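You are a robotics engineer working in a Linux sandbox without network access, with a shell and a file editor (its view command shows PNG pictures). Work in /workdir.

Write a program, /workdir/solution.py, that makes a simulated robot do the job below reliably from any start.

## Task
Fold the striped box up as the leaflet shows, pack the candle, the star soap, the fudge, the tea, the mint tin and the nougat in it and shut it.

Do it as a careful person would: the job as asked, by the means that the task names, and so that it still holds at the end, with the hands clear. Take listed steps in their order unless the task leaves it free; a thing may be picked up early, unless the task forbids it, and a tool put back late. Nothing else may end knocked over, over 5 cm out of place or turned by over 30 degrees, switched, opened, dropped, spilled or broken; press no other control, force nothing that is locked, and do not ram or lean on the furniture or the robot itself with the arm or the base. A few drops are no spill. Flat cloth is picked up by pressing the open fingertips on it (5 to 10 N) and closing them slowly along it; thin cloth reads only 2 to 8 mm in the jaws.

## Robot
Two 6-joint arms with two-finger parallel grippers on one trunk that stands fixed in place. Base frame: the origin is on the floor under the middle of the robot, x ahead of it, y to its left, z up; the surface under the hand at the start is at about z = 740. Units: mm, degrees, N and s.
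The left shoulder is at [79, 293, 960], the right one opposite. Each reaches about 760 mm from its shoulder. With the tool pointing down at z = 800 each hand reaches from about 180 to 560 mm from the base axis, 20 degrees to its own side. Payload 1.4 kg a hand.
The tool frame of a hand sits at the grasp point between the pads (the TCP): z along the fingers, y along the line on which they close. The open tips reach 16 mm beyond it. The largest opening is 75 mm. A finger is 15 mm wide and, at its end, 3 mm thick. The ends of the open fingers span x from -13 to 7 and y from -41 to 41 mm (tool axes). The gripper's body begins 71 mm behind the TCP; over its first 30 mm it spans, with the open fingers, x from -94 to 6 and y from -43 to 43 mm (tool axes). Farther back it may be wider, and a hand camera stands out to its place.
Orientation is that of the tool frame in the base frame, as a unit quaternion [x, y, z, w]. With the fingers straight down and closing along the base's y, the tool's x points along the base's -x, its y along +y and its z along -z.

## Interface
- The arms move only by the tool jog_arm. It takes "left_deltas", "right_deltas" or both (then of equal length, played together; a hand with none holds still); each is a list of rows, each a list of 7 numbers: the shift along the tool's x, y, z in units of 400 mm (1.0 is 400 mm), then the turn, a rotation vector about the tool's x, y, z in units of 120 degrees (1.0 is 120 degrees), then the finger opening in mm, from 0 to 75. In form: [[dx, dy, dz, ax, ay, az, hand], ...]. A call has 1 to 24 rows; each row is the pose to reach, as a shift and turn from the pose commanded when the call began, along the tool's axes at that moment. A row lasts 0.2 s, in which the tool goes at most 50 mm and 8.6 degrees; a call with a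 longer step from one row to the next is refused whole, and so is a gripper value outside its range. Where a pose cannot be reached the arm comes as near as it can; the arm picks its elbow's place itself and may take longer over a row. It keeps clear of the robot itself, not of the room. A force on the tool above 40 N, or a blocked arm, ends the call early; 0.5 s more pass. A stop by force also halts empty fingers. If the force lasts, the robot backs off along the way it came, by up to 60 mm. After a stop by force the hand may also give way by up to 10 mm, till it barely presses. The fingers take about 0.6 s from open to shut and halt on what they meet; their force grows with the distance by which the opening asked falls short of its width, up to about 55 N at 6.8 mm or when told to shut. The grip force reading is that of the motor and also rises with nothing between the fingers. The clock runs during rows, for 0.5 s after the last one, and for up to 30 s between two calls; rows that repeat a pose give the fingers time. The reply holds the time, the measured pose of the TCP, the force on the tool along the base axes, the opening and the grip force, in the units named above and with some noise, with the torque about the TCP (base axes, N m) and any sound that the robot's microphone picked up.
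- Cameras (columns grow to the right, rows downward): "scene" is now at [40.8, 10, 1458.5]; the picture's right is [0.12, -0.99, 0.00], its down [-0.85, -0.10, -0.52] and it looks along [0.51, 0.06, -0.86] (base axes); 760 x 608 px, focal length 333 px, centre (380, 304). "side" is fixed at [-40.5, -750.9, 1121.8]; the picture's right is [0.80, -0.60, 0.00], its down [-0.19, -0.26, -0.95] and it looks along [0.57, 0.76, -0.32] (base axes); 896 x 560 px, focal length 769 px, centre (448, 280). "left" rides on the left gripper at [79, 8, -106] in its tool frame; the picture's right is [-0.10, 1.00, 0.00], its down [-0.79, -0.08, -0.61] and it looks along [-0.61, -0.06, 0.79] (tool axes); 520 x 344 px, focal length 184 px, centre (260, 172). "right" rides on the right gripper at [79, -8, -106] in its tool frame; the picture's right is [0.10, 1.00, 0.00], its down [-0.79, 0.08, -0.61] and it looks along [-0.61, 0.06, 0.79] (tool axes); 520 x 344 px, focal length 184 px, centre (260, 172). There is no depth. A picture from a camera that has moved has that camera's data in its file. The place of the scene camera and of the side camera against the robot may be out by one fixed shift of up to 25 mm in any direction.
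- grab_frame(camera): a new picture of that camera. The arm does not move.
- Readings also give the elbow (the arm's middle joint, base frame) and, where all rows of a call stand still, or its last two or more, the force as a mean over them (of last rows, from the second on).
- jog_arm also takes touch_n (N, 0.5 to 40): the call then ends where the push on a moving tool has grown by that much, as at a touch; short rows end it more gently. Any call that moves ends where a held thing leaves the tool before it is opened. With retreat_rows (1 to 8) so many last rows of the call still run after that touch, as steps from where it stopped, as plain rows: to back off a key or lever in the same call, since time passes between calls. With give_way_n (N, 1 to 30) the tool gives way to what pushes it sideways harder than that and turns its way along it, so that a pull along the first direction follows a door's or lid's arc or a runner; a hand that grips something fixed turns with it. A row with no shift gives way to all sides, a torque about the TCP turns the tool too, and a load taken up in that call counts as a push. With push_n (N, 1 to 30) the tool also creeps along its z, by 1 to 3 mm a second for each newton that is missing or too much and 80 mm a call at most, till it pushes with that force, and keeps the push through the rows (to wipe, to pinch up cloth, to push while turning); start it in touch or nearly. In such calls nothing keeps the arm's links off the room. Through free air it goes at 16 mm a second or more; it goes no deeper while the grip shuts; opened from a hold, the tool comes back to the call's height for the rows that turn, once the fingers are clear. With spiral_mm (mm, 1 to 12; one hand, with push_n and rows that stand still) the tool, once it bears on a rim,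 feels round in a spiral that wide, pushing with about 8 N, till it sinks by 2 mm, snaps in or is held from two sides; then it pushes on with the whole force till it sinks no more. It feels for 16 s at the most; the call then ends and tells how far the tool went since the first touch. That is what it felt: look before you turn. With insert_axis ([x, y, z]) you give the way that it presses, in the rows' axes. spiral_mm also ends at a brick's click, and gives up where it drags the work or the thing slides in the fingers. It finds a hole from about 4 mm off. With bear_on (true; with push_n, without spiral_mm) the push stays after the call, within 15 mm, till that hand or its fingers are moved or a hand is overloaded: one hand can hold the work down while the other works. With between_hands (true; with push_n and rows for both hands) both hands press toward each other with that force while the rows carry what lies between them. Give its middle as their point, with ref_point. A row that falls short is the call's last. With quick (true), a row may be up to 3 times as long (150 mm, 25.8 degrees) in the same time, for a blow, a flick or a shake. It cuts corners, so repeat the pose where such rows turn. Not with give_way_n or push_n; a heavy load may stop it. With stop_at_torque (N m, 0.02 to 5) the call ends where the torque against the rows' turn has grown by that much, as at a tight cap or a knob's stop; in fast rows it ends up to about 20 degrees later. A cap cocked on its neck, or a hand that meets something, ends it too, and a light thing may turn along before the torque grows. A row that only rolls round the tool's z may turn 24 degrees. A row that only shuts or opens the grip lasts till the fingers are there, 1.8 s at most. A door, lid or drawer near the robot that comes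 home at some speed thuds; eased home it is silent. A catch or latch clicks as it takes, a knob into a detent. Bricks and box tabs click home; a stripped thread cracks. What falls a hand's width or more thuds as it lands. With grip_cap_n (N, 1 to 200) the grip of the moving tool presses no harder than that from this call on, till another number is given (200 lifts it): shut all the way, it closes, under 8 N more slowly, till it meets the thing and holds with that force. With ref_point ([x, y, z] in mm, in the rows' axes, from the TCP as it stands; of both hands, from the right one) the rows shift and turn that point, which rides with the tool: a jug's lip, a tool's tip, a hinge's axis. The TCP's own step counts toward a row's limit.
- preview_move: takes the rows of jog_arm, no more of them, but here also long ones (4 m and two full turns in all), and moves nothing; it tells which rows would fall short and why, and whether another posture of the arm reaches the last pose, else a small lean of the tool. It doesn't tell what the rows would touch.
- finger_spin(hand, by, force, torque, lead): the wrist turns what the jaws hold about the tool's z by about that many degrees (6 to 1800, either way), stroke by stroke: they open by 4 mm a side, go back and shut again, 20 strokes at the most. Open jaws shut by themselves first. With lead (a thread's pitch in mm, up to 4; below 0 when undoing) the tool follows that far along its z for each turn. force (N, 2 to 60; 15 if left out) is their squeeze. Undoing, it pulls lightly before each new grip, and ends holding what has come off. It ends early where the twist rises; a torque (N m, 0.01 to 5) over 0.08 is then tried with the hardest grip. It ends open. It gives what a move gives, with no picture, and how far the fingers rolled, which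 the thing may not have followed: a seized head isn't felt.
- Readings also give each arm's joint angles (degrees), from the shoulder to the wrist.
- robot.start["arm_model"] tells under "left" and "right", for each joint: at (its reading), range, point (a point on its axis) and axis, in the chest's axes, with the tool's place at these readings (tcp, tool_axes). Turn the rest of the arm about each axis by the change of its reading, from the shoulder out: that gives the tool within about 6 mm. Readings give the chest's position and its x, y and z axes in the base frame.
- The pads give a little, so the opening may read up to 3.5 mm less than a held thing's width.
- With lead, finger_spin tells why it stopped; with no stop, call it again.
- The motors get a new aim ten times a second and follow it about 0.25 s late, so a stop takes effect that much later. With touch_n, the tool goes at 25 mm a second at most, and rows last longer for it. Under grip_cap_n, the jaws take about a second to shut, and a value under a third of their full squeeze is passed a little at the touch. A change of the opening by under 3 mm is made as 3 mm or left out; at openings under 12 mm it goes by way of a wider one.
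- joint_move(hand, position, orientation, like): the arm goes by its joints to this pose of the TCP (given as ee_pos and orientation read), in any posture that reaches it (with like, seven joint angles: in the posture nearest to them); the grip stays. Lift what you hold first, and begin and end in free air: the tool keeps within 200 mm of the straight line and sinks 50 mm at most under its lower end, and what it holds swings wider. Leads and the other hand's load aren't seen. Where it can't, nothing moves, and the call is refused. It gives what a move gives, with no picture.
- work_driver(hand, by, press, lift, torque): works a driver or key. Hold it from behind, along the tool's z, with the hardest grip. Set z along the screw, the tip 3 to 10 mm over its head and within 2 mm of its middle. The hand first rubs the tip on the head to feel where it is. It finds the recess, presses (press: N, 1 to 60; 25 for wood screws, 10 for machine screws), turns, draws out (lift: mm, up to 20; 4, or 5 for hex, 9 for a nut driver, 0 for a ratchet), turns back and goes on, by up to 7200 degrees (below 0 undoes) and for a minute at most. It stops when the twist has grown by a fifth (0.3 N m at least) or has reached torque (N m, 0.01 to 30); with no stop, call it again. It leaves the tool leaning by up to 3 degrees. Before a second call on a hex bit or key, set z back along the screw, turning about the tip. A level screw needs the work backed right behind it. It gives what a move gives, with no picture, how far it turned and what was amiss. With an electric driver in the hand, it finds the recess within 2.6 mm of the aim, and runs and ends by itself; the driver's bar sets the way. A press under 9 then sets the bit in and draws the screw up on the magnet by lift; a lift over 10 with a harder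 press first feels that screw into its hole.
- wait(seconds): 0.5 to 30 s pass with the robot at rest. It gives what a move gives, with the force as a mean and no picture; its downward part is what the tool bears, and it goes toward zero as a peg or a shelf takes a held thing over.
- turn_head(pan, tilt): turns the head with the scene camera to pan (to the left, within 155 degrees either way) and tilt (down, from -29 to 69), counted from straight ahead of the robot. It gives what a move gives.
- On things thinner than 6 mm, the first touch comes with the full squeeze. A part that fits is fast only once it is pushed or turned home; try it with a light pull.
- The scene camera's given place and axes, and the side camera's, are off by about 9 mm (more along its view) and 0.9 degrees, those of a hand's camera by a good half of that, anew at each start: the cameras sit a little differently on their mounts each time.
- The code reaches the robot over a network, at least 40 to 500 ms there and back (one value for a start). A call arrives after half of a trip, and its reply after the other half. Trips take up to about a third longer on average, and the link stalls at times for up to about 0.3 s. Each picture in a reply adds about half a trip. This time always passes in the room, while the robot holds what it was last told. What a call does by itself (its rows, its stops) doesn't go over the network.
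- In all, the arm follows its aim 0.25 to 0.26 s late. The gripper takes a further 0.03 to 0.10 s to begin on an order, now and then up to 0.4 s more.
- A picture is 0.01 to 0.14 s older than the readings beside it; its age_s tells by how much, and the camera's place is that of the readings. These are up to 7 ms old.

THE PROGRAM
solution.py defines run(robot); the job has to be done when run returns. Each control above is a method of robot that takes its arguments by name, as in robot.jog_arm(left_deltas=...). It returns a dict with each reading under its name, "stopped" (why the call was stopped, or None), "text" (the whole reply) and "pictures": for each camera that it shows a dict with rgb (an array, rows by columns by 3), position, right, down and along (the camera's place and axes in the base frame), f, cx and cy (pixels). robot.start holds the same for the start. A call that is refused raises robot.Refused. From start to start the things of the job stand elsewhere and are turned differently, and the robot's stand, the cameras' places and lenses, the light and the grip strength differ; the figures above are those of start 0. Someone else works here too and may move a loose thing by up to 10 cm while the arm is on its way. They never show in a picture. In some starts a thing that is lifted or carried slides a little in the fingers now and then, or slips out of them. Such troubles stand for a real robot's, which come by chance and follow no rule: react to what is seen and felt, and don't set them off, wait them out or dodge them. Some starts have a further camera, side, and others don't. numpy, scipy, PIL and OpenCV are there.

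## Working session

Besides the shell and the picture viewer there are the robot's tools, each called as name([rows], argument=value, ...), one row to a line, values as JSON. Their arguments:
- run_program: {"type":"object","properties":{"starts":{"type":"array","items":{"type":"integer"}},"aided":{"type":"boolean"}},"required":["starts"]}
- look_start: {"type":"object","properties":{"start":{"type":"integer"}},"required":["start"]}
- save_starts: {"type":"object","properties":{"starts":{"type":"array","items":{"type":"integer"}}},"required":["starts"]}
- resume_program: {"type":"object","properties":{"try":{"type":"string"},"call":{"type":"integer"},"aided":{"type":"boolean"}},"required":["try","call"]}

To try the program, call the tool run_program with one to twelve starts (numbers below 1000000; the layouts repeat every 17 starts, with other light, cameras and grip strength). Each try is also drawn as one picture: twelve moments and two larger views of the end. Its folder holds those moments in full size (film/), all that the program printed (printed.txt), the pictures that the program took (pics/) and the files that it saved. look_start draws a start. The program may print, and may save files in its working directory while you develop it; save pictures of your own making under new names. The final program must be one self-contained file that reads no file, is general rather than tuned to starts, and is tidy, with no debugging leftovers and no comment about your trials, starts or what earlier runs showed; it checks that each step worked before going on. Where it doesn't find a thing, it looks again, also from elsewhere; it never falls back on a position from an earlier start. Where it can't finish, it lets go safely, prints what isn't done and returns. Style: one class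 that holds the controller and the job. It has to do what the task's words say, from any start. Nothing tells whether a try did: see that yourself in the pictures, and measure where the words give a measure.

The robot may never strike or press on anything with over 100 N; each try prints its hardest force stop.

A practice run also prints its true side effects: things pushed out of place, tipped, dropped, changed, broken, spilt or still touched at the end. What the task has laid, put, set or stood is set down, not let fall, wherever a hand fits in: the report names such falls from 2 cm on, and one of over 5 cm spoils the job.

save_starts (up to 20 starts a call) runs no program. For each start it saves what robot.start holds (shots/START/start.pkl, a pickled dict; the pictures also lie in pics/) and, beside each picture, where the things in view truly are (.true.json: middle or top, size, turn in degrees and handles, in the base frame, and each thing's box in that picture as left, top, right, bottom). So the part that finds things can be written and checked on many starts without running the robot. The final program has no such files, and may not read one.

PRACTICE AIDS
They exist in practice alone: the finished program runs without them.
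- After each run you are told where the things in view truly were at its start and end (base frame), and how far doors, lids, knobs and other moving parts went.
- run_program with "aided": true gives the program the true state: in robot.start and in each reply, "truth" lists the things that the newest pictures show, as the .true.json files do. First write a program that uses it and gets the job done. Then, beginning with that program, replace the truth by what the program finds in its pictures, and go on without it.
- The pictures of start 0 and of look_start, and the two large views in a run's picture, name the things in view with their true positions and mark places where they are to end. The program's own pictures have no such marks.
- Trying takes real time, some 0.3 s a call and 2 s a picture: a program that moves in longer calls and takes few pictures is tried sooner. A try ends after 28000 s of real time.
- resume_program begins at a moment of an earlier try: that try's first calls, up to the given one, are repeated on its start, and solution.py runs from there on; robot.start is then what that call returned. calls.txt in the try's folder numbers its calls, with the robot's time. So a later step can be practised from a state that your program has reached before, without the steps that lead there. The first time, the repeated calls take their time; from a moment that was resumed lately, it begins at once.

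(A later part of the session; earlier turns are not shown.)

```bash
cd /workdir; cat dev/lid.py dev/pack.py dev/treats.py dev/dev2.py
```

```text
from fold import *
from treats import *


def tipped(degrees):
    """Tips the box forward over the foot of its front wall."""
    return about([0, -70.25, 0], U, degrees)


class Lid(Fold):
    def fold_back_ear(self, end):
        name, s = end + " back ear", SIGN[end]
        stops = [[place([-s * u, -73, 22], stance(camera, 35, 90))] for u in (65, 50) for camera in (0, 30, -30)]
        stop, path = self.bring([("left", stops), ("right", self.ear_ways(end, "back", 154))])
        self.approach("left", pose(-8 * V) @ stop[0], grip=0)
        self.go("left", [pose(-8 * V) @ stop[0], stop[0]], step=20)
        self.twist_panel(name, path, 154)
        self.locate("right", {}, 6)
        self.go("left", pose(-8 * V) @ self.here("left"))
        self.rise("left", 85)

    def hold_front(self):
        """The left hand takes the box by its front wall, unless it has it already."""
        if not 3 < self.state["left_width"] < 9:
            holds = [[place([u, -67, 24], rot("y", tilt) @ stance(0), (-3.5, 0, 16))] for u, tilt in ((55, 24), (20, 24), (0, 15))]
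            hold, = self.bring([("left", holds)])
            self.park("right")
            self.pinch("left", hold[0], force=40)

    def tow(self, *needs, later=(), tilt=0, yaws=(180, 165, 150, 195)):
        """With the left hand on the front wall, takes the box to where the right one can go one way of each need.

        Later needs are for when the left hand has let go."""
        self.hold_front()
        hold, footprint = self.here("left"), self.footprint()
        base = np.array([(u, v, 0) for u in (-65, 65) for v in (-60, 60)])

        def ways(box):
            low = apply(box, footprint)
            if self.reachable("left", box @ hold) and self.room(low[low[:, 2] < TABLE + 60]) > 8 and apply(box, base)[:, 0].min() > self.edge:
                fits = lambda T: self.reachable("right", box @ T) and self.gap(box @ hold, box @ T) > 10
                found = [next((path for path in paths if all(map(fits, [path[0] @ pose([0, 0, -45]), *path[::-2], path[0]]))), None) for paths in needs]
                if all(path is not None for path in found) and all(self.way(h, paths, box) for h, paths in later):
                    return found + [box]

        for _ in range(3):
            if abs(self.box[2, 1] - sin(tilt)) < 0.1 and (found := ways(self.box)):
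                self.move("left", self.goal["left"], force=-UP * 8)
                return found[:-1]
            stands = [pose([x, y, TABLE], rot("z", yaw)) @ tipped(tilt) for x in range(280, 481, 20) for y in range(-260, -59, 20) for yaw in yaws]
            stands.sort(key=lambda box: steps(self.box, box, 1, 0.5))
            shifts = lambda slack: [pose(slack * np.array(way)) for way in ((0, 0, 0), (1, -1, 0), (-1, 0, 0), (0, 1, 0))]
            goal = next((box for slack in (10, 3) for box in stands if all(ways(shift @ box) for shift in shifts(slack))), None)
            if goal is None:
                raise Trouble("there is no place for the box where the hands can work on it")
            self.say("tow", goal[:2, 3], heading(goal[:3, 0]))
            self.park("right")
            self.move("left", goal @ hold, force=[0 * UP], step=14, turn=4, rest=1)
            self.box = goal
        raise Trouble("the box couldn't be brought to its place")

    def both(self, paths, **options):
        """Moves the hands together along poses, close to one another, in the frame of the box."""
        plans = {h: self.plan(h, [self.box @ T for T in path], step=48, turn=8.4)[0] for h, path in paths.items()}
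        self.play(plans, **options)

    def raise_back_wall(self):
        hold = lambda back, tilt: self.grasp("flap", (-30, 280), -V, U, dict(back=back), tilt)
        backs = np.arange(0, 95, 2)
        path, = self.tow([[tipped(max(40 - back, 0)) @ hold(back, tilt) for back in backs] for tilt in (0, -15, -30)])
        left = [tipped(40 - back) @ self.here("left") for back in backs[:21]]
        self.approach("right", path[0] @ pose([0, 0, -50]), 260, grip=50)
        self.go("left", left[::-2], rest=1)
        self.pinch("right", path[0], 230, opening=50)
        self.both(dict(left=left, right=path[:21]))
        self.go("right", path[21:], force=[-4 * self.box[:3, :3] @ T[:3, 2] for T in path[21:]], rest=8)
        self.rep("upright")
        if self.state["right_width"] < 0.4:
            raise Trouble("the lid slipped from the fingers")
        self.go("right", path[-2:19:-1])
        self.angles.update({"back": 33, "lid": 2, "near back ear": 86, "far back ear": 86})
        self.release("right", 0, 40)

    def crease_wing(self, end, most=154):
        name, s = end + " wing", SIGN[end]
        ways = [[self.grasp(name, (s * 124, 221), -V, -s * U, {name: turn}, -s * tilt) for turn in np.linspace(self.angles[name], most, 22)] for tilt in (25, 15)]
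        path, = self.tow(ways, tilt=25, yaws=(150, 135, 120))
        self.twist_panel(name, path, most, 0)

    def crease_flap(self, most=136):
        back = self.angles["back"]
        twists = [[self.grasp("flap", (25 + 1.4 * tilt, 282), -V, U, dict(flap=turn, back=np.interp(turn, (0, most), (back, 12))), tilt)
                   for turn in np.linspace(self.angles["flap"], most, 20)] for tilt in (0, -12)]
        path, = self.tow(twists)
        self.twist_panel("flap", path, most, 0)
        self.angles["back"] = 17

    def set_box_down(self):
        """Leaves the box where it can be packed and shut."""
        self.tow(later=self.shut_needs() + [("left", [self.drop_way(name, lean) for lean in (20, 32)]) for name in TREATS], yaws=(180,))
        self.release("left")
        self.find_box()

    @staticmethod
    def lid_pose(back, lid, along, lean, width):
        """The right hand with its front finger on the outside of the lid, so far along from the hinge."""
        spot = apply(frames(dict(back=back, lid=lid))["lid"], [0, 122.5 + along, -1])
        return place(spot, stance(0, lean, 270), (-3.5, width / 2 + 3, 16))

    @staticmethod
    def lid_course():
        """Up from under the lid, over, and down till the wings are in and the rear finger stands behind the back wall."""
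        stops = [(8, 0, 120, 45, 0), (45, 0, 120, 45, 0), (90, 0, 118, 35, 0), (90, 40, 118, 35, 0), (90, 45, 66, 35, 75), (90, 65, 66, 35, 75)]
        return [stage for a, b in zip(stops, stops[1:]) for stage in np.linspace(a, b, 9)[:-1]] + stops[-1:]

    @staticmethod
    def guide_pose(v, z):
        return place([0, v, z], stance(0, 45, 90), (-3.5, -3, 16))

    def shut_needs(self):
        return [("left", [[self.guide_pose(*spot) for spot in ((-80, 35), (-100, 84), (-52, 80), (-52, 80))]]),
                ("right", [[self.lid_pose(*stage) for stage in self.lid_course()] + [self.lid_pose(90, 90, 70, 14, 75)]])]

    def shut_lid(self):
        """The right hand brings the lid over, the left one keeps the box in place and then steers the flap in."""
        self.find_box()
        self.bring(self.shut_needs())
        stages = self.lid_course()
        path, widths = [self.lid_pose(*stage) for stage in stages], [stage[-1] for stage in stages]
        self.approach("left", self.guide_pose(-80, 35), grip=0)
        self.go("left", [self.guide_pose(-80, 35), self.guide_pose(-70.5, 35)], step=20)
        self.swing("right", self.box @ pose([0, 45, 40]) @ path[0], grip=0)
        self.go("right", [pose(35 * V) @ path[0], path[0]], step=20, grip_cap_n=200)
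        self.go("right", path[1:], grip=widths[1:], step=12, rest=1)
        self.rep("lid over")
        self.angles.update(back=90, lid=65)
        self.go("left", [self.guide_pose(-100, 40), self.guide_pose(-100, 84)], step=20)
        self.snap("left")
        self.go("left", [self.guide_pose(-66, 84), self.guide_pose(-52, 80)], step=6, rest=1)
        self.snap("left")
        self.both(dict(left=[self.guide_pose(*spot) for spot in np.linspace((-52, 80), (-56, 70), 6)],
                       right=[self.lid_pose(*stage) for stage in np.linspace(stages[-1], (90, 77, 68, 25, 75), 6)]))
        self.rep("entered", "left")
        self.go("left", self.guide_pose(-100, 75), step=15)
        self.go("right", [self.lid_pose(*stage) for stage in np.linspace((90, 77, 68, 25, 75), (90, 90, 70, 14, 75), 6)], force=-UP * 6, rest=3)
        self.snap("left")
        self.rep("down")
        self.let_up("right", 110)
        self.angles.update(dict.fromkeys(PANELS, 90))
        self.find_box()
        self.locate("scene", {"lid": 15})
        self.rep("shut")
        if self.angles["lid"] < 84:
            raise Trouble("the lid isn't shut")
from lid import *
from functools import partial


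class Pack(Lid):
    def in_box(self, point):
        return (abs(apply(inv(self.box), point)[:2]) < (88, 68)).all()

    def ground(self, point):
        """The height of what a treat stands on at this place."""
        on_board = cv2.pointPolygonTest(self.board.astype(np.float32), tuple(map(float, point[:2])), False) > 0
        return TABLE + (CARD if self.in_box(point) else BOARD if on_board else 0)

    def spot(self, view, name):
        """Where a picture shows a treat, by the colour and size of its top; or None."""
        treat, C, rgb = TREATS[name], self.camera(view), blur(view["rgb"], 0.7)
        colour, light = np.log(rgb[..., ::2] / rgb[..., 1:2]) - self.tint[view["camera"]][0], rgb.max(2)
        mask = ((colour > treat.low) & (colour < treat.high)).all(2) & (light > 0.2 * self.tint[view["camera"]][1])
        count, labels, stats, _ = cv2.connectedComponentsWithStats(cv2.dilate(mask.astype(np.uint8), disc(1)))
        best = 0.55, None
        for label in np.nonzero(stats[1:, 4] > 50)[0] + 1:
            blob = mask & (labels == label)
            top = (blob & (light > 0.75 * np.percentile(light[blob], 75))).astype(np.uint8)
            outline = max(cv2.findContours(cv2.morphologyEx(top, cv2.MORPH_CLOSE, disc(2)), cv2.RETR_EXTERNAL, cv2.CHAIN_APPROX_NONE)[0], key=len)[:, 0]
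            sight, z = rays(view, C, outline), TABLE + BOARD
            if sight[:, 2].max() > -0.2 or outline.min() < 2 or (outline > 2 * view["centre"] - 2).any():
                continue
            for _ in range(2):
                points = C[:3, 3] + sight * (z + treat.height - C[2, 3]) / sight[:, 2:]
                z = self.ground(points.mean(0))
            hull = cv2.convexHull(points[:, :2].astype(np.float32))
            shape = cv2.moments(hull)
            miss = abs(np.log(shape["m00"] / treat.area + 1e-9))
            middle = np.array([shape["m10"], shape["m01"]]) / max(shape["m00"], 1)
            if miss < best[0] and min(np.linalg.norm(middle - centre) for centre in (self.board.mean(0), self.box[:2, 3])) < 260:
                if treat.corners == 5:
                    across = np.angle((((points[:, :2] - middle) @ (1, 1j)) ** 5).sum(), deg=True) / 5 + 90
                else:
                    _, (a, b), turn = cv2.minAreaRect(hull)
                    across = turn + 90 * (a > b)
                best = miss, Find(np.r_[middle, z], across)
        return best[1]

    def note_treats(self, camera):
        """Takes a picture, keeps the places of the treats that it shows and returns their names."""
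        view = self.look(camera)
        found = {name: find for name in TREATS if (find := self.spot(view, name))}
        self.treats.update(found)
        return found

    def seek(self, name):
        """Looks for a treat from the head, and then with the left hand from above the board and the box."""
        self.park("left")
        if name in self.note_treats("scene"):
            return
        for middle in self.board.mean(0), self.box[:2, 3]:
            outward = heading(middle - self.arm["left"]["base"][:2])
            for turn in 180, 110, 250:
                T = place([*middle, TABLE + 150] - 60 * towards(outward), stance(outward + turn, 20, outward))
                if self.reachable("left", T):
                    self.swing("left", T, grip=75)
                    if name in self.note_treats("left"):
                        return
        raise Trouble(f"the {name} wasn't found")

    @staticmethod
    def drop_way(name, lean, tilt=0):
        """From above down into a treat's place in the box."""
        T = treat_hold(name, np.r_[TREATS[name].slot, CARD + 0.5], 270, lean, tilt)
        return [pose(UP * 68) @ T, T]

    def treat_ways(self, name):
        """How the left hand takes a treat where it lies, and how it sets it down in the box."""
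        foot, across = self.treats[name]
        homeward = heading(self.arm["left"]["base"] - foot)
        headings = across + 90 + np.arange(0, 360, 360 / (TREATS[name].corners or 24))
        for tilt, lean in product((0, 10, -10, 20, -20), (20, 26, 32, 38, 43)):
            put = self.drop_way(name, lean, tilt)
            for camera in sorted(headings, key=lambda camera: abs(wrap(camera - homeward + 25))):
                T = treat_hold(name, foot, camera, lean, tilt)
                take = [pose(UP * 25) @ T @ pose([0, 0, -50]), pose(UP * 25) @ T, T]
                if all(self.reachable("left", P) for P in take + [self.box @ P for P in put]):
                    return take, put
        raise Trouble(f"the {name} is out of reach")

    def fetch(self, name):
        width = TREATS[name].width
        take, put = self.treat_ways(name)
        for _ in range(4):
            self.swing("left", take[0], grip=62)
            if name not in self.note_treats("left"):
                raise Trouble(f"the {name} isn't where it was")
            take, put = self.treat_ways(name)
            if steps(self.goal["left"], take[0], 15, 20) == 1:
                break
        self.locate("scene", {"back": 6}, 6)
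        self.move("left", take, step=15, rest=1)
        self.move("left", take[-1], grip=0, rest=6, grip_cap_n=15)
        self.rep("gripped " + name, "left")
        if abs(self.state["left_width"] - width) > 8:
            raise Trouble(f"the {name} wasn't gripped")
        self.carrying = True
        self.move("left", take[1::-1], step=20)
        self.swing("left", self.box @ put[0])
        self.go("left", put[1], step=12, rest=1)
        self.rep("put", "left")
        self.carrying = False
        self.go("left", put[1], grip=self.state["left_width"] + 8, rest=2, grip_cap_n=200)
        self.go("left", put[0], step=20, rest=1)
        self.note_treats("left")
        self.lies(name)

    def pack(self, name):
        self.seek(name)
        if not self.in_box(self.treats[name].foot):
            self.fetch(name)
        if not self.in_box(self.treats[name].foot):
            raise Trouble(f"the {name} isn't in the box")

    # The job

    def let_go(self):
        """Frees both hands, whatever they hold or press on."""
        opening, self.carrying = 12 if self.carrying else 55, False
        for h in sorted(HANDS, key=lambda h: -self.tip(h)[2]):
            with suppress(Trouble, self.robot.Refused):
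                if 0.4 < self.state[h + "_width"] < 45:
                    self.move(h, self.hand(h), force=[0 * UP], grip=self.state[h + "_width"] + opening, rest=4, grip_cap_n=200)
                self.goal[h], self.load[h] = self.hand(h), np.zeros(3)
                if self.tip(h)[2] < TABLE + 200:
                    self.move(h, self.goal[h] @ pose([0, 0, -30]), step=12)
            with suppress(Trouble, self.robot.Refused):
                self.rise(h, 90)
            with suppress(Trouble, self.robot.Refused):
                if self.gap(*map(self.hand, HANDS)) < 40:
                    self.move(h, pose([0, 60 if h == "left" else -60, 20]) @ self.goal[h])
        self.box = self.box if self.box is None else level(self.box)

    def attempt(self, step, panels=(), tries=4):
        """Does a step; after trouble it lets go, looks at the box and these panels again and does the step anew."""
        for count in range(tries):
            try:
                if count and any(abs(angle) > 10 for angle in self.angles.values()):
                    self.find_box(panels)
                elif count:
                    self.survey()
                return step()
            except (Trouble, self.robot.Refused) as trouble:
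                self.say("TROUBLE", trouble, self.ta(), self.tb())
                self.let_go()
                if count == tries - 1:
                    raise

    def agenda(self):
        """What is to be done, in order, with the panels that each step moves."""
        yield "prepare the work", self.prepare_work, ()
        for end in sorted(("near", "far"), key=lambda end: end != self.first_side()):
            yield f"raise the {end} side", partial(self.raise_side, end), [end + " side"]
        yield "set the sides upright", self.set_sides, ["near side", "far side"]
        yield "bend the inner wall", self.bend_inner_wall, ["inner"]
        for end in "near", "far":
            yield f"fold the {end} front ear", partial(self.fold_front_ear, end), [end + " front ear"]
        yield "close the front wall", self.close_front, ["front", "inner"]
        for end in "far", "near":
            yield f"fold the {end} back ear", partial(self.fold_back_ear, end), [end + " back ear"]
        yield "raise the back wall", self.raise_back_wall, ["back"]
        for end in "near", "far":
            yield f"crease the {end} wing", partial(self.crease_wing, end), ["back", end + " wing"]
        yield "crease the flap", self.crease_flap, ["back", "flap"]
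        yield "set the box down", self.set_box_down, ["back"]
        for name in TREATS:
            yield f"pack the {name}", partial(self.pack, name), ()
        yield "shut the lid", self.shut_lid, ["back", "lid"]
from setup import *
from collections import namedtuple
from itertools import product

# Width between the fingers, height, coloured area of the top, corners (0: round), place in the box, and the bounds of its colour.
Treat = namedtuple("Treat", "width height area corners slot low high")
TREATS = {"candle": Treat(37, 20, 750, 0, (-43, 28), (0.9, -0.3), (9, 9)),
          "star soap": Treat(26, 18, 980, 5, (43, 28), (0.08, -9), (0.43, -0.38)),
          "fudge": Treat(26, 19, 1220, 2, (0, 31), (0.44, -9), (0.95, -0.3)),
          "tea": Treat(38, 20, 1100, 4, (-43, -24), (-9, -9), (-0.45, -0.2)),
          "mint tin": Treat(39, 18, 720, 0, (43, -24), (-9, 0.38), (-0.12, 9)),
          "nougat": Treat(24, 18, 1050, 2, (0, -26), (0.3, 0.13), (0.9, 9))}
Find = namedtuple("Find", "foot across")


def treat_hold(name, foot, camera, lean, tilt=0):
    """The pose that holds a treat which stands at a point, the star by two of its notches; the hand leans to its camera's side."""
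    grip = foot + 13 * UP + 10 * (TREATS[name].corners == 5) * towards(camera)
    return place(grip, rot(towards(camera), tilt) @ stance(camera, lean, camera + 180), (-2, 0, 9))


import glob,pickle,os,sys,time,traceback
import numpy as np
from sight import *
np.set_printoptions(precision=1,suppress=True,linewidth=220)
TN={'right side':'near side','left side':'far side','right front ear':'near front ear','left front ear':'far front ear','right back ear':'near back ear','left back ear':'far back ear','front wall':'front','wall top':'top','inner wall':'inner','back wall':'back','lid':'lid','lid flap':'flap','right lid wing':'near wing','left lid wing':'far wing'}
SH=lambda k:''.join(w[0] for w in k.split()) if ' ' in k else k
def dev(Base):
  class Dev(Base):
    def __init__(s,robot,resume=None):
        s.log=[]; s.n=0; s.clicks=0; s.carrying=False; s.treats={}; s.truth={}; s.f=open('log.txt','a'); s.robot=robot; s.state=robot.start
        if resume: s.__dict__.update(pickle.load(open(glob.glob('/workdir/runs/%s/%s.state'%tuple(resume.split(':')))[0],'rb')))
        else: super().__init__(robot)
        s.upd(robot.start)
    def keep(s,name):
        pickle.dump({k:v for k,v in s.__dict__.items() if k not in('robot','log','f','state')},open(f'{name}.state','wb'))
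    def say(s,*a): print(f"{s.n} {s.state['t']:.0f}s",*[f'{x:.1f}' if isinstance(x,float) and abs(x)>=1.01 else x for x in a],file=s.f,flush=True)
    def upd(s,r):
        for t in r.get('truth',[]): s.truth[t['name'].replace('striped box ','')]=t
    def call(s,name,**k):
        try: r=super().call(name,**k)
        except s.robot.Refused as e: s.say('REFUSED',name,e); raise
        s.n+=1; s.upd(r)
        extra=[l for l in r['text'].split('\n') if not l.startswith(('left_','right_','chest','head','t:','taken','stops so far')) and 'joints allow' not in l]
        if extra: s.say('   #',str(extra)[:150])
        s.log.append(dict(name=name,n=s.n,pic=r.get('pictures'),state={a:b for a,b in s.state.items() if a not in('pictures','truth','text')},ang=s.tang(),box=s.box,angles=dict(s.angles),tb=s.truth.get('striped box')))
        return r
    def save(s): pickle.dump((s.log,{k:getattr(s,k,None) for k in ('offset','mount','head','tint','arm','free','clear','board','edge')}),open('log.pkl','wb'))
    def snap(s,cam): s.look(cam)
    def lies(s,name):
        if name in s.truth:
            t=s.truth[name]; B=s.truth['striped box']; s.say("  lies",name, apply(inv(pose(B["centre"], rot("z", B["yaw"]))), t["centre"]), t["tilt"], s.tb())
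    def short(s,k): return SH(k)
    def tang(s): return {TN.get(k,k):t['now'] for k,t in s.truth.items() if 'now' in t}
    def ta(s): return ' '.join(f'{SH(k)}={v:.0f}' for k,v in s.tang().items() if abs(v)>1.5)
    def tb(s):
        t=s.truth.get('striped box'); return t and f"[{t['centre'][0]:.0f} {t['centre'][1]:.0f} {t['centre'][2]-741:.0f} y{t['yaw']:.0f} t{t['tilt']}]"
    def rep(s,tag,h='right'):
        tip=apply(inv(s.box),s.tip(h)); G=apply(s.here(h),[0,0,16])
        s.say(tag,'tip',tip,'e',tip-G,'F',(s.box[:3,:3].T@s.force(h)).round(),'w',s.state[h+'_width'],s.state[h+'_grasp_force'],s.ta(),s.tb())
  return Dev
def runner(Base,job,resume=None):
    def run(robot):
        b=dev(Base)(robot,resume)
        try: job(b)
        except Exception: b.say(' | '.join(l.strip()[-110:] for l in traceback.format_exc().split('\n') if 'File' in l or l[:1].isalpha())[-520:])
        finally: b.save()
    return run

def agenda(lo=0,hi=99):
    def job(b):
        for i,(what,step,panels) in enumerate(b.agenda()):
            if lo<=i<hi:
                b.attempt(step,panels); b.keep(str(i+1)); b.say('DONE',what,b.ta(),b.tb())
    return job
```

```bash
cd /workdir; cat dev/sight.py
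```

```text
from core import *
from scipy.optimize import least_squares

TABLE = 740.0
CARD = 1.5
UP = np.array([0.0, 0.0, 1.0])


def mirrored(points):
    return [(-u, v) for u, v in points[::-1]]


def symmetric(points):
    return points + mirrored(points)


def cut_blank():
    """The panels of the blank as name: (parent, point on the crease, fold axis, outline); v runs from front to lid."""
    panels = {"base": (None, (0, 0), (1, 0), symmetric([(91, -69.5), (91, 69.5)])),
              "front": ("base", (0, -69.5), (-1, 0), symmetric([(91, -121.5), (91, -69.5)])),
              "top": ("front", (0, -121.5), (-1, 0), symmetric([(88.5, -126.4), (88.5, -121.5)])),
              "inner": ("top", (0, -126.4), (-1, 0), symmetric([(85.3, -176.8), (88.5, -126.4)])),
              "back": ("base", (0, 69.5), (1, 0), symmetric([(91, 69.5), (91, 122.5)])),
              "lid": ("back", (0, 122.5), (1, 0), symmetric([(87.7, 122.5), (87.7, 254)])),
              "flap": ("lid", (0, 254), (1, 0), symmetric([(82, 254), (72, 299.3)]))}
    for s, end, way in ((1, "near", list), (-1, "far", mirrored)):
        side = end + " side"
        panels[side] = ("base", (91 * s, 0), (0, -s), way([(91, -67.2), (143, -67.2), (143, 67.2), (91, 67.2)]))
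        panels[end + " front ear"] = (side, (0, -67.2), (-1, 0), way([(92.3, -127.3), (130.5, -127.3), (141.2, -108), (141.2, -67.2), (92.3, -67.2)]))
        panels[end + " back ear"] = (side, (0, 67.2), (1, 0), way([(92.3, 67.2), (141.2, 67.2), (141.2, 103), (130.5, 124), (92.3, 124)]))
        panels[end + " wing"] = ("lid", (87.7 * s, 0), (0, -s), way([(87.7, 124.5), (103.9, 130.5), (118.4, 146), (132.5, 174.5), (132.5, 232.4), (87.7, 250)]))
    return panels


PANELS = cut_blank()


def frames(angles):
    """Where each panel lies in the frame of the box."""
    found = {"base": pose(UP * CARD / 2)}
    for name, (parent, point, axis, _) in list(PANELS.items())[1:]:
        found[name] = found[parent] @ about([*point, 0], [*axis, 0], angles.get(name, 0))
    return found


def carried(name, by):
    return name is not None and (name == by or carried(PANELS[name][0], by))


def rim(step):
    """Points along all panel edges: panel, place and outward normal, in the flat blank."""
    names, points, normals = [], [], []
    for name, (_, _, _, outline) in PANELS.items():
        for a, b in zip(np.array(outline, float), np.roll(outline, -1, 0)):
            count = int(np.linalg.norm(b - a) / step)
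            for i in range(count):
                names.append(name)
                points.append([*(a + (b - a) * (i + 0.5) / count), 0])
                normals.append(unit([b[1] - a[1], a[0] - b[0], 0]))
    return np.array(names), np.array(points), np.array(normals)


RIM = rim(5)


def covered(eye, points, placed):
    """Which lines of sight, from the eye through the points, meet a panel."""
    met = np.zeros(len(points), bool)
    for name, T in placed.items():
        start, way = apply(inv(T), eye), (points - eye) @ T[:3, :3]
        far = -start[2] / np.where(abs(way[:, 2]) < 1e-9, 1e-9, way[:, 2])
        spot = start[:2] + far[:, None] * way[:, :2]
        outline = np.array(PANELS[name][3], float)
        edge, reach = np.roll(outline, -1, 0) - outline, spot[:, None] - outline
        met |= (far > 0) & (edge[:, 0] * reach[..., 1] - edge[:, 1] * reach[..., 0] > -0.5 * np.linalg.norm(edge, axis=1)).all(1)
    return met


def project(view, C, points):
    local = (np.asarray(points, float) - C[:3, 3]) @ C[:3, :3]
    return local[..., :2] / np.maximum(local[..., 2:], 1) * view["f"] + view["centre"]


def rays(view, C, pixels):
    flat = (np.asarray(pixels, float) - view["centre"]) / view["f"]
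    return np.concatenate([flat, np.ones_like(flat[..., :1])], -1) @ C[:3, :3].T


def sample(image, pixels):
    return cv2.remap(image, np.clip(pixels, -9, 9999).astype(np.float32), None, cv2.INTER_LINEAR)


def blur(image, sigma):
    return cv2.GaussianBlur(image, (0, 0), sigma)


def level(T):
    return pose([*T[:2, 3], TABLE], rot("z", heading(T[:3, 0])))


def heading(v):
    return np.degrees(np.arctan2(v[1], v[0]))


def nudge(x, pivot):
    return pose(pivot) @ twist(x) @ pose(-np.asarray(pivot, float))


def nominal_mount(h):
    s = 1 if h == "left" else -1
    u, _, v = np.linalg.svd([[-0.097 * s, -0.787, -0.609], [0.995, -0.077 * s, -0.06 * s], [0, -0.612, 0.791]])
    return pose([79.5, 7.77 * s, -106.3], u @ v)


class Sight(Core):
    def __init__(self, robot, model=None):
        super().__init__(robot, model)
        self.mount = {h: nominal_mount(h) for h in HANDS}
        self.head = np.eye(4)
        self.tint = {}
        self.box = None
        self.angles = dict.fromkeys(list(PANELS)[1:], 0.0)
        self.sightings, self.tips, self.stands = [], [], []
        self.errors = np.zeros(30)

    # Pictures

    def look(self, camera):
        return self.prepare(camera, self.call("grab_frame", camera=camera)["pictures"][camera])

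    def prepare(self, camera, picture):
        """Adds to a picture its colours relative to the table's, which the camera's cast doesn't change."""
        rgb = np.asarray(picture["rgb"], np.float32) + 1
        chroma = lambda image: np.log(image[..., ::2] / image[..., 1:2])
        soft, fine = chroma(blur(rgb, 2.0)), chroma(blur(rgb, 0.8))
        light = blur(rgb.mean(2), 1.5)
        if camera not in self.tint:
            green = -soft.sum(2)
            pale = (light > 80) & (soft[..., 0] < -0.02) & (soft[..., 1] < -0.01) & (green < 0.4)
            top = pale & (green > np.percentile(green[pale], 50))
            self.tint[camera] = np.median(soft[top], 0), np.median(light[top])
        tint, bright = self.tint[camera]
        soft, fine = soft - tint, fine - tint
        lit = cv2.erode((light > 0.35 * bright).astype(np.float32), np.ones((3, 3)))
        card = np.clip((soft[..., 1] - 0.45 * abs(soft[..., 0] - 0.02) - 0.035) / 0.02, -1, 1) * lit
        given = pose(picture["position"], np.c_[picture["right"], picture["down"], picture["along"]])
        return dict(camera=camera, given=given, f=picture["f"], centre=np.array([picture["cx"], picture["cy"]]) - 0.5,
                    joints={h: self.solve(h, self.reading(h)) for h in HANDS},
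                    rgb=rgb, chroma=soft, lit=lit, card=card, paler=np.clip(fine[..., 1] + 0.5 * fine[..., 0], -0.05, 0.18))

    def camera(self, view):
        h = view["camera"]
        if h not in HANDS:
            return view["given"] @ self.head
        return self.true_pose(h, view["given"] @ inv(nominal_mount(h))) @ self.mount[h]

    def silhouette(self, view, C, angles):
        """The rim points that a camera sees against the background, with their pixels and outward directions.

        Walls that a hand's camera sees at a glance are left out: they take on the table's colour."""
        placed = frames(angles)
        names, flat, normals = RIM
        T = np.array([placed[name] for name in names])
        points = np.einsum("nij,nj->ni", T[:, :3, :3], flat) + T[:, :3, 3]
        out, face = np.einsum("nij,nj->ni", T[:, :3, :3], normals), T[:, :3, 2]
        pixels = project(view, C, points)
        along = project(view, C, points + np.cross(face, out)) - pixels
        across = unit(np.c_[along[:, 1], -along[:, 0]] + 1e-9)
        across *= np.sign(((project(view, C, points + out) - pixels) * across).sum(1))[:, None]
        points = points + face * CARD / 2 * np.sign(((project(view, C, points + face) - pixels) * across).sum(1))[:, None]
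        keep = ((points - C[:3, 3]) @ C[:3, 2] > 30) & (abs(pixels - view["centre"]) < view["centre"] + 40).all(1)
        for gap in (2, 6):
            keep &= ~covered(C[:3, 3], C[:3, 3] + rays(view, C, pixels + gap * across), placed)
        inside = C[:3, 3] + rays(view, C, pixels - 2 * across)
        facing = lambda name, T: T[:3, 2] @ unit(C[:3, 3] - apply(T, [*np.mean(PANELS[name][3], 0), 0]))
        dim = {name: T for name, T in placed.items() if view["camera"] in HANDS and abs(T[2, 2]) < 0.5 and -0.35 < facing(name, T) < 0.15}
        keep &= covered(C[:3, 3], inside, placed) & ~covered(C[:3, 3], inside, dim) & ~np.isin(names, list(dim))
        return names[keep], points[keep], project(view, C, points[keep]), across[keep], placed

    @staticmethod
    def edges(view, pixels, across, reach):
        """How far from each pixel, along its direction, the card ends; and where that could be seen at all."""
        spots = pixels[:, None] + across[:, None] * np.arange(-reach - 3, reach + 4)[:, None]
        step = cv2.filter2D(sample(view["paler"], spots), -1, np.array([[1, 1, 1, 0, -1, -1, -1]]) / 3)[:, 3:-3]
        clear = cv2.erode(sample(view["lit"], spots), np.ones((1, 7)))[:, 3:-3] > 0.99
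        step = step * clear
        rows, best = np.arange(len(step)), np.clip((step * np.hanning(6 * reach + 1)[2 * reach:4 * reach + 1]).argmax(1), 1, 2 * reach - 1)
        before, peak, after = step[rows, best - 1], step[rows, best], step[rows, best + 1]
        shift = best - reach + np.clip(0.5 * (before - after) / np.minimum(before - 2 * peak + after, -1e-6), -1, 1)
        green = np.linalg.norm(sample(view["chroma"], spots[:, -2:-1])[:, 0], axis=1) < 0.07
        on_card = sample(view["card"], spots[:, -2:-1])[:, 0] > 0.5
        return shift, peak > 0.045, clear[:, reach] & (green | on_card)

    def fit(self, view, C, angles, spread, free=None, pivot=(0, 0, 0), reaches=(14, 9, 6, 4, 3, 3)):
        """Fits the camera's pose in the box's frame, and the free angles, to the outline of the card."""
        free = free or {}
        x, weight = np.zeros(6 + len(free)), np.diag(1 / np.square([*spread, *free.values()]))
        result = dict(C=C, angles=angles, share=0, count=0, sigma=dict(free), information=np.zeros((6, 6)))
        for reach in reaches:
            seen, now = nudge(x, pivot) @ C, {**angles, **{name: angles[name] + x[6 + i] for i, name in enumerate(free)}}
            names, points, pixels, across, placed = self.silhouette(view, seen, now)
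            if len(points) < 10:
                return result
            shift, found, open_to_view = self.edges(view, pixels, across, reach)
            local = (points - seen[:3, 3]) @ seen[:3, :3]
            slope = np.c_[across, -(across * local[:, :2]).sum(1) / local[:, 2]] * view["f"] / local[:, 2:] @ seen[:3, :3].T
            J = [-slope, -np.radians(np.cross(points - pivot - x[:3], slope))]
            for name in free:
                _, point, axis, _ = PANELS[name]
                sweep = np.cross(placed[name][:3, :3] @ [*axis, 0], points - apply(placed[name], [*point, 0]))
                J.append((np.radians((sweep * slope).sum(1)) * [carried(other, name) for other in names])[:, None])
            J, scale, change = np.hstack(J), max(reach / 4, 0.7), np.zeros_like(x)
            for _ in range(6):
                miss = shift - J @ change
                trust = found / (scale ** 2 + miss ** 2) / 4
                information = J.T @ (J * trust[:, None])
                change = np.linalg.solve(information + weight, J.T @ (trust * shift) - weight @ x)
            x = x + change
        good = found & (abs(miss) < 1.5)
        sigma = np.sqrt(np.diag(np.linalg.inv(information + weight)))
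        return dict(C=nudge(x, pivot) @ C, angles={**angles, **{name: angles[name] + x[6 + i] for i, name in enumerate(free)}},
                    share=(good & open_to_view).sum() / max(open_to_view.sum(), 1), count=good.sum(),
                    sigma=dict(zip(free, sigma[6:])), information=information[:6, :6], doubt=sigma[:6])

    def search(self, view, C, angles, radius, turn, step=8):
        """Slides and turns the box over the table to where the picture shows card inside its outline and none outside."""
        _, points, pixels, across, _ = self.silhouette(view, C, angles)
        if len(points) < 10:
            return C
        depth = ((points - C[:3, 3]) @ C[:3, 2])[:, None]
        pick = slice(None, None, len(points) // 120 + 1)
        inside, outside = ((C[:3, 3] + rays(view, C, pixels + gap * across * view["f"] / depth) * depth)[pick] for gap in (-step, step))
        line = np.arange(-(radius // step), radius // step + 1) * step
        shifts = np.stack([*np.meshgrid(line, line), np.zeros((len(line),) * 2)], -1).reshape(-1, 1, 3)
        best = -np.inf, C
        for angle in np.arange(-(turn // 3), turn // 3 + 1) * 3:
            R = rot("z", angle)
            score = sum(sign * sample(view["card"], project(view, C, ring @ R.T + shifts)).sum(1) for sign, ring in ((1, inside), (-1, outside)))
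            score = score - 0.02 * (np.linalg.norm(shifts[:, 0], axis=1) + abs(angle))
            if score.max() > best[0]:
                best = score.max(), inv(pose(shifts[score.argmax(), 0], R)) @ C
        return best[1]

    def from_above(self, view, image, corner, size, z=TABLE, scale=2):
        """A map of a level plane: rows along x and columns along y from the corner, so many mm a cell."""
        x, y = np.meshgrid(*(c + scale * np.arange(s // scale) for c, s in zip(corner, size)), indexing="ij")
        return sample(image, project(view, self.camera(view), np.dstack([x, y, np.full(x.shape, z)])))

    def find_blank(self, view):
        """The flat blank anywhere on the table, or None."""
        corner = np.array([80, -700])
        card = cv2.morphologyEx((self.from_above(view, view["card"], corner, (800, 1100)) > 0).astype(np.uint8), cv2.MORPH_OPEN, np.ones((7, 7)))
        count, _, stats, middles = cv2.connectedComponentsWithStats(card)
        if count < 2:
            return None
        middle, fits = corner + 2 * middles[1 + stats[1:, 4].argmax()][::-1], []
        for yaw in range(0, 360, 45):
            guess = pose([*middle, TABLE], rot("z", yaw)) @ pose([0, -60, 0])
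            C = self.search(view, inv(guess) @ self.camera(view), {}, 64, 24)
            fits.append(self.fit(view, C, {}, (15, 15, 8, 1, 1, 4), reaches=(8, 5, 3, 3)))
        best = max(fits, key=lambda fit: fit["count"])
        return best if best["share"] > 0.7 and best["count"] > 90 else None

    # Calibration

    def note_fingertips(self, view):
        h = view["camera"]
        for side in (-1, 1):
            tip = np.array([5.8, side * (self.state[h + "_width"] / 2 + 1.4), 16])
            left, top = (project(view, self.mount[h], tip) - 16).astype(int)
            patch = cv2.resize(view["rgb"][top:top + 46, left:left + 32].mean(2), None, fx=4, fy=4, interpolation=cv2.INTER_CUBIC)
            dark, bright = np.percentile(patch[-24:], 5), np.median(patch[:40])
            labels = cv2.connectedComponents((patch < (dark + bright) / 2).astype(np.uint8))[1]
            if bright - dark > 50 and labels[-1].any():
                rows, columns = np.nonzero(labels == np.bincount(labels[-1])[1:].argmax() + 1)
                if rows.min() > 0:
                    apex = np.array([left, top]) + np.array([columns[rows < rows.min() + 4].mean() + 0.5, rows.min()]) / 4 - 0.5
                    self.tips.append((h, tip, (apex - view["centre"]) / view["f"]))

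    def note_sighting(self, view, fit):
        loose = np.diag(np.square([0.7, 0.7, 0.5, 0.12, 0.12, 0.15]))
        root = np.linalg.cholesky(np.linalg.inv(np.linalg.inv(fit["information"] + 1e-4 * np.eye(6)) + loose)).T
        self.sightings.append((dict(camera=view["camera"], given=view["given"]), len(self.stands) - 1, fit["C"], root))

    def adopt(self, errors):
        self.errors = errors
        for h, part in zip(HANDS, errors[:24].reshape(2, 12)):
            self.offset[h], self.mount[h] = part[:6], nominal_mount(h) @ twist(part[6:])
        self.head = twist(errors[24:])

    def adjust(self):
        """Finds the joint offsets, the cameras' seats and the blank's stands that agree best with all sightings."""
        usual = np.array([3, 3, 3, 3, 3, 3, 5, 5, 5, 0.6, 0.6, 0.6] * 2 + [12, 12, 12, 0.9, 0.9, 0.9])
        stand = lambda x, i: self.stands[i] @ twist([*x[30 + 3 * i:32 + 3 * i], 0, 0, 0, x[32 + 3 * i]])

        def misses(x):
            self.adopt(x[:30])
            rows = [x[:30] / usual, x[30:] / 200]
            for view, i, C, root in self.sightings:
                D = inv(stand(x, i)) @ self.camera(view) @ inv(C)
                rows.append(root @ np.r_[D[:3, 3], np.degrees(cv2.Rodrigues(D[:3, :3])[0].ravel())])
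            for h, tip, seen in self.tips:
                local = apply(inv(self.mount[h]), tip)
                rows.append((local[:2] / local[2] - seen) * 250)
            return np.concatenate(rows)

        before = {h: self.command(h, self.goal[h], np.zeros(3))[0] for h in HANDS}
        x = least_squares(misses, np.r_[self.errors, np.zeros(3 * len(self.stands))], loss="soft_l1", f_scale=2, max_nfev=12).x
        self.adopt(x[:30])
        self.stands = [stand(x, i) for i in range(len(self.stands))]
        self.box = self.stands[-1]
        self.goal = {h: self.true_pose(h, before[h]) for h in HANDS}
```

```bash
cd /workdir; cat dev/L; cat dev/M; cat dev/O; grep -n -A22 "DONE fold the far front ear" runs/068_start10/log.txt | cut -c1-260; ls runs | tail -30
```

```text
#!/bin/bash
# short log of a run
for d in /workdir/runs/$1*; do echo "== $d" | sed 's/.*runs.//'; cut -c1-${2:-600} $d/log.txt | sed -E 's/(front|top|inner|nfe|ns|ffe|fs)=(8[7-9]|9[0-2]) //g; s/ +/ /g; s/\[ /[/g; s/File "[^"]*\/([a-z0-9]+).py", line/\1/g; s/Traceback .most recent call last.: //' ; done
#!/usr/bin/env python
# montage of a run's pictures: M RUN cols scale [lo:hi]
import sys,glob; sys.path.insert(0,'/workdir/dev')
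from mont import *
fs=sorted(glob.glob(f'/workdir/runs/{sys.argv[1]}*/pics/*.png'))
if len(sys.argv)>4: fs=fs[slice(*[int(x) if x else None for x in sys.argv[4].split(':')])]
ims=[]
for f in fs:
    im=cv2.imread(f)
    if im.shape[0]>344: im=np.ascontiguousarray(im[120:464,120:640])
    ims.append(cv2.putText(im,f.split('/')[-1][:-4],(3,18),0,0.7,(0,0,255),2))
print(len(ims)); mont(ims or [np.zeros((9,9,3),np.uint8)],int(sys.argv[2]),float(sys.argv[3]))
#!/usr/bin/env python
# overlay of the model (as believed just after the picture) : O RUN n1,n2,.. cols scale
import sys,glob,pickle; sys.path.insert(0,'/workdir/dev')
from pack import *
from mont import mont
d=glob.glob(f'/workdir/runs/{sys.argv[1]}')[0]; log,extra=pickle.load(open(d+'/log.pkl','rb'))
b=Pack.__new__(Pack); b.__dict__.update(extra); ims=[]
for n in map(int,sys.argv[2].split(',')):
    i=next(i for i,e in enumerate(log) if e['n']>=n and e['pic']); e=log[i]; nx=log[min(i+1,len(log)-1)]
    (cam,pic),=e['pic'].items(); b.state=e['state']; view=b.prepare(cam,pic); C=inv(nx['box'])@b.camera(view)
    im=cv2.resize(np.asarray(pic['rgb'])[...,::-1],None,fx=2,fy=2,interpolation=cv2.INTER_CUBIC)
    names,points,pixels,across,placed=b.silhouette(view,C,nx['angles'])
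    if len(points):
        shift,found,op=b.edges(view,pixels,across,3)
        for p,s,f,o in zip(pixels,shift,found,op):
            cv2.circle(im,tuple((p*2+.5).astype(int)),2,(0,160,0) if f and abs(s)<1.5 and o else (0,0,255) if o else (255,0,0),-1)
    if cam=='scene':
        c=(project(view,C,[0,40,0])*2).astype(int); c=np.clip(c,(260,172),(1520-260,1216-172)); im=cv2.resize(im[c[1]-172:c[1]+172,c[0]-260:c[0]+260],None,fx=2,fy=2)
    ims.append(cv2.putText(np.ascontiguousarray(im),f"{e['n']} {cam}",(3,30),0,1,(0,0,255),2))
mont(ims,int(sys.argv[3]),float(sys.argv[4]))
46:309 603s DONE fold the far front ear nfe=84 inner=41 ns=87 ffe=85 nbe=-8 fs=82 [421 -210 0 y180 t0]
47-309 603s bring [ 401.6 -274.1  740. ] 179.0 [ 392. -240.  740.] 195.0 79.0824
48-313 617s pinched tip [93.7  3.1 35.4] e [ 0.7 -0.4 -0.3] F [0. 0. 0.] w 1.4 24.2 nfe=84 inner=41 ns=87 ffe=85 nbe=-8 fs=82 [421 -209 0 y180 t0]
49-318 622s   see right 0.94 124 [ 0.5 -2.   0.9] -0.4
50-320 627s   see right 0.98 104 [-1.9  2.5  0.2] 0.8
51-326 641s pinched tip [   3.4 -144.7   27.5] e [0.1 0.2 0.3] F [ 0. -0.  0.] w 1.7 15.1 nfe=84 top=3 inner=50 ns=86 ffe=85 nbe=-8 fs=82 [412 -176 0 y-179 t0]
52-327 647s lifted tip [  1.8 -91.   84.6] e [-1.4 -1.5 -1.2] F [ 2. -6. -3.] w 1.7 15.0 nfe=86 front=65 inner=27 ns=85 ffe=85 nbe=-8 fs=82 [411 -176 0 y-179 t0]
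53-346 671s    # ['stopped in row 1 (left hand): the held thing left the tool; the commanded pose is now the measured one']
54-350 675s    # ['stopped in row 1 (left hand): the held thing left the tool; the commanded pose is now the measured one']
55-354 680s squeezed tip [ 48.4 -66.9  28.6] e [-0.9  0.6 -0.4] F [ 1. -1.  0.] w 5.8 14.0 nfe=90 front=90 top=53 inner=126 ns=88 ffe=90 nbe=-8 fs=82 [412 -177 0 y-179 t0]
56-361 686s pressing tip [-47.8 -82.5  43.5] e [ 2.2  5.8 -7.6] F [ 0.  1. 21.] w 0.0 41.2 nfe=90 front=90 top=55 inner=124 ns=88 ffe=90 nbe=-8 fs=88 [411 -177 1 y-179 t1]
57-363 689s lock 0 tip [ 49.4 -66.9  28.2] e [ 0.1  0.6 -0.8] F [-1.  1.  0.] w 5.8 34.8 nfe=90 front=90 top=69 inner=111 ns=88 ffe=90 nbe=-8 fs=88 [412 -177 1 y-179 t1]
58-365 693s lock 0 tip [ 50.1 -66.3  28.1] e [ 0.8  1.2 -0.9] F [ 0. -0. -0.] w 5.8 35.6 nfe=90 front=90 top=72 inner=108 ns=89 ffe=90 nbe=-8 fs=89 [412 -177 1 y-179 t1]
59-367 696s lock 0 tip [ 50.1 -66.2  27.8] e [ 0.8  1.3 -1.2] F [ 1. -2. -0.] w 5.8 34.9 nfe=90 front=90 top=69 inner=111 ns=89 ffe=90 nbe=-8 fs=88 [412 -177 1 y-178 t1]
60-369 700s lock 0 tip [ 49.8 -65.8  27.7] e [ 0.5  1.7 -1.3] F [ 1. -2.  0.] w 5.8 35.8 nfe=90 front=90 top=69 inner=111 ns=89 ffe=90 nbe=-8 fs=88 [412 -177 1 y-178 t1]
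61-377 709s   see right 0.59 110 [ -5.3 -51.9  -0. ] -7.8 front 90>53~6(89) nbe -10>-10~10(-8) fbe -4>-8~3(-1)
62-377 709s locked tip [ -0.2 119.4 129.2] e [-0.2 -0.6 -0.8] F [-3. -1. -1.] w 74.9 0.0 nfe=90 front=89 top=53 inner=102 ns=88 ffe=90 nbe=-8 fs=89 [398 -165 42 y-177 t10]
63-377 709s DONE close the front wall nfe=90 front=89 top=53 inner=102 ns=88 ffe=90 nbe=-8 fs=89 [398 -165 42 y-177 t10]
64-382 726s pinched tip [-79.6 122.2  50.5] e [14.8 12.8 11.8] F [ 2.  4. 20.] w 26.2 20.7 nfe=90 front=90 top=53 inner=126 ns=88 ffe=90 nbe=-8 lid=-6 back=-19 fbe=-48 fs=91 [395 -194 41 y168 t33]
65-382 726s TROUBLE the right hand didn't get the card nfe=90 front=90 top=53 inner=126 ns=88 ffe=90 nbe=-8 lid=-6 back=-19 fbe=-48 fs=91 [395 -194 41 y168 t33]
66-391 740s   see scene 0.61 236 [ -3.1 -17.6  -0.4] -11.8 fbe -4>-9~4(-36)
67-393 747s   see right 0.88 75 [ 6.9 34.6 -0.1] -1.6 fbe -9>-29~20(-36)
68-393 747s bring [ 368.9 -254.8  740. ] 167.0 [ 368. -256.  740.] 195.0 103.140015
043_start12
044_start12
045_start12
046_start12
047_start12
048_start12
049_start12
050_start12
051_start12
052_start12
053_start12
054_start12
055_start12
056_start12
057_start12
058_start12
059_start12
060_start12
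061_start12
062_start12
063_start12
064_start12
065_start0
065_start10
065_start12
065_start3
066_start10
066_start12
067_start10
068_start10
```

```bash
cd /workdir; cut -c1-260 runs/047_start12/log.txt | tail -40; cat shots/12/pics/*scene*.true.json | head -c 2500
```

```text
404 815s 15 [-61.4 -69.3  54.4] [ 2.  2. 18.] L [-1.  1. -1.] 5.8 12.8 [90.5, 55.0, 124.5, 88.2, 88.2] [388 -201 1 y180 t1]
406 817s opened [-61.2 -68.   53.3] [ 0.  0. 15.] L [ 1. -2. -0.] 9.4 0.4 [90.5, 73.4, 102.7, 88.8, 88.8] [388 -201 0 y179 t0]
408 818s 30 [-59.3 -67.8  50.1] [ 2.  2. 28.] L [ 1. -2. -1.] 9.4 0.1 [90.5, 73.4, 102.7, 88.8, 88.8] [388 -201 0 y179 t0]
410 823s 38 [-58.2 -66.9  46.8] [ 1.  1. 30.] L [ 1. -2. -0.] 9.4 0.5 [90.5, 73.4, 102.6, 88.8, 88.8] [388 -201 0 y179 t0]
412 825s sq8 [-58.3 -67.7  46.4] [ 1.  2. 30.] L [ 2. -4.  1.] 6.1 18.8 [89.8, 87.1, 93.5, 89.1, 89.1] [388 -201 1 y179 t1]
413 828s    # ['heard: click, click']
414 828s sq40 [-58.3 -67.7  46.4] [ 1.  1. 30.] L [-2.  3.  0.] 5.8 33.4 [89.8, 89.1, 91.4, 89.2, 89.2] [388 -201 1 y179 t1]
416 830s opened [-58.2 -67.   46.5] [ 1.  1. 30.] L [ 1. -2. -1.] 14.0 0.1 [90.5, 90.2, 89.8, 89.3, 89.3] [388 -201 0 y179 t0]
418 832s sq8 [-58.1 -67.4  46.5] [ 2.  1. 30.] L [ 1. -1. -0.] 6.8 4.9 [90.2, 90.9, 89.6, 89.3, 89.3] [387 -201 0 y179 t0]
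{"time_s": 0.0, "things": [{"name": "striped box", "centre": [349.0, -190.0, 741.0], "size": [182.0, 139.0, 2.0], "yaw": 172.0, "tilt": 0, "foot_top_z": [740.0, 742.0], "box": [413, 287, 468, 352]}, {"name": "candle", "centre": [415.0, 219.0, 759.0], "size": [37.0, 37.0, 20.0], "yaw": 26.0, "tilt": 0, "foot_top_z": [749.0, 769.0], "box": [279, 289, 295, 305]}, {"name": "striped box inside", "top": [349.0, -192.0, 742.0], "size": [156.0, 106.0], "yaw": 172.0}, {"name": "star soap", "centre": [479.0, 247.0, 758.0], "size": [44.0, 42.0, 18.0], "yaw": 13.0, "tilt": 0, "foot_top_z": [749.0, 767.0], "box": [272, 272, 288, 285]}, {"name": "fudge", "centre": [444.0, 144.0, 758.0], "size": [52.0, 26.0, 19.0], "yaw": 109.0, "tilt": 0, "foot_top_z": [749.0, 768.0], "box": [305, 279, 327, 295]}, {"name": "tea", "centre": [509.0, 170.0, 759.0], "size": [38.0, 38.0, 20.0], "yaw": 28.0, "tilt": 0, "foot_top_z": [749.0, 769.0], "box": [299, 259, 317, 276]}, {"name": "mint tin", "centre": [474.0, 70.0, 758.0], "size": [39.0, 39.0, 18.0], "yaw": 10.0, "tilt": 0, "foot_top_z": [749.0, 767.0], "box": [336, 270, 351, 285]}, {"name": "nougat", "centre": [539.0, 96.0, 758.0], "size": [52.0, 24.0, 18.0], "yaw": 116.0, "tilt": 0, "foot_top_z": [749.0, 767.0], "box": [325, 251, 345, 266]}, {"name": "striped box front wall", "centre": [363.0, -96.0, 741.0], "moves": "turns", "axis": [0.99, -0.15, 0.0], "pivot": [359.0, -122.0, 741.0], "now": -0.0, "shut_open": [90.0, 0.0], "box": [392, 284, 416, 347]}, {"name": "striped box wall top", "centre": [367.0, -68.0, 741.0], "moves": "turns", "axis": [0.99, -0.15, 0.0], "pivot": [367.0, -70.0, 741.0], "now": -0.0, "shut_open": [90.0, 0.0], "box": [391, 284, 398, 344]}, {"name": "striped box inner wall", "centre": [371.0, -40.0, 741.0], "handles": [[374.0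, -22.0, 741.0]], "moves": "turns", "axis": [0.99, -0.15, 0.0], "pivot": [368.0, -65.0, 741.0], "now": -0.0, "shut_open": [90.0, 0.0], "box": [371, 284, 396, 343]}, {"name": "striped box right front ear", "centre": [248.0, -78.0, 741.0], "handles": [[255.0, -56.0, 741.0]], "moves": "turns", "axis": [0.99, -0.15, 0.0], "pivot": [243.0, -107.0, 741.0], "now": -0.0, "shut_open": [90.0, 0.0], "box": [389, 345, 414, 366]}, {"name": "striped box right side", "centre": [233.0, -173.0, 741.0], "moves": "turns", "axis": [0.15, 0.99, 0.0], "pivot": [259.0, -177.0, 741.0], "now": -0.0, "shut_open": [90.0, 0.0], "box": [412, 347, 468, 373]}, {"name": "treats board", "centre": [477.0, 157.0, 744.0], "siz
```

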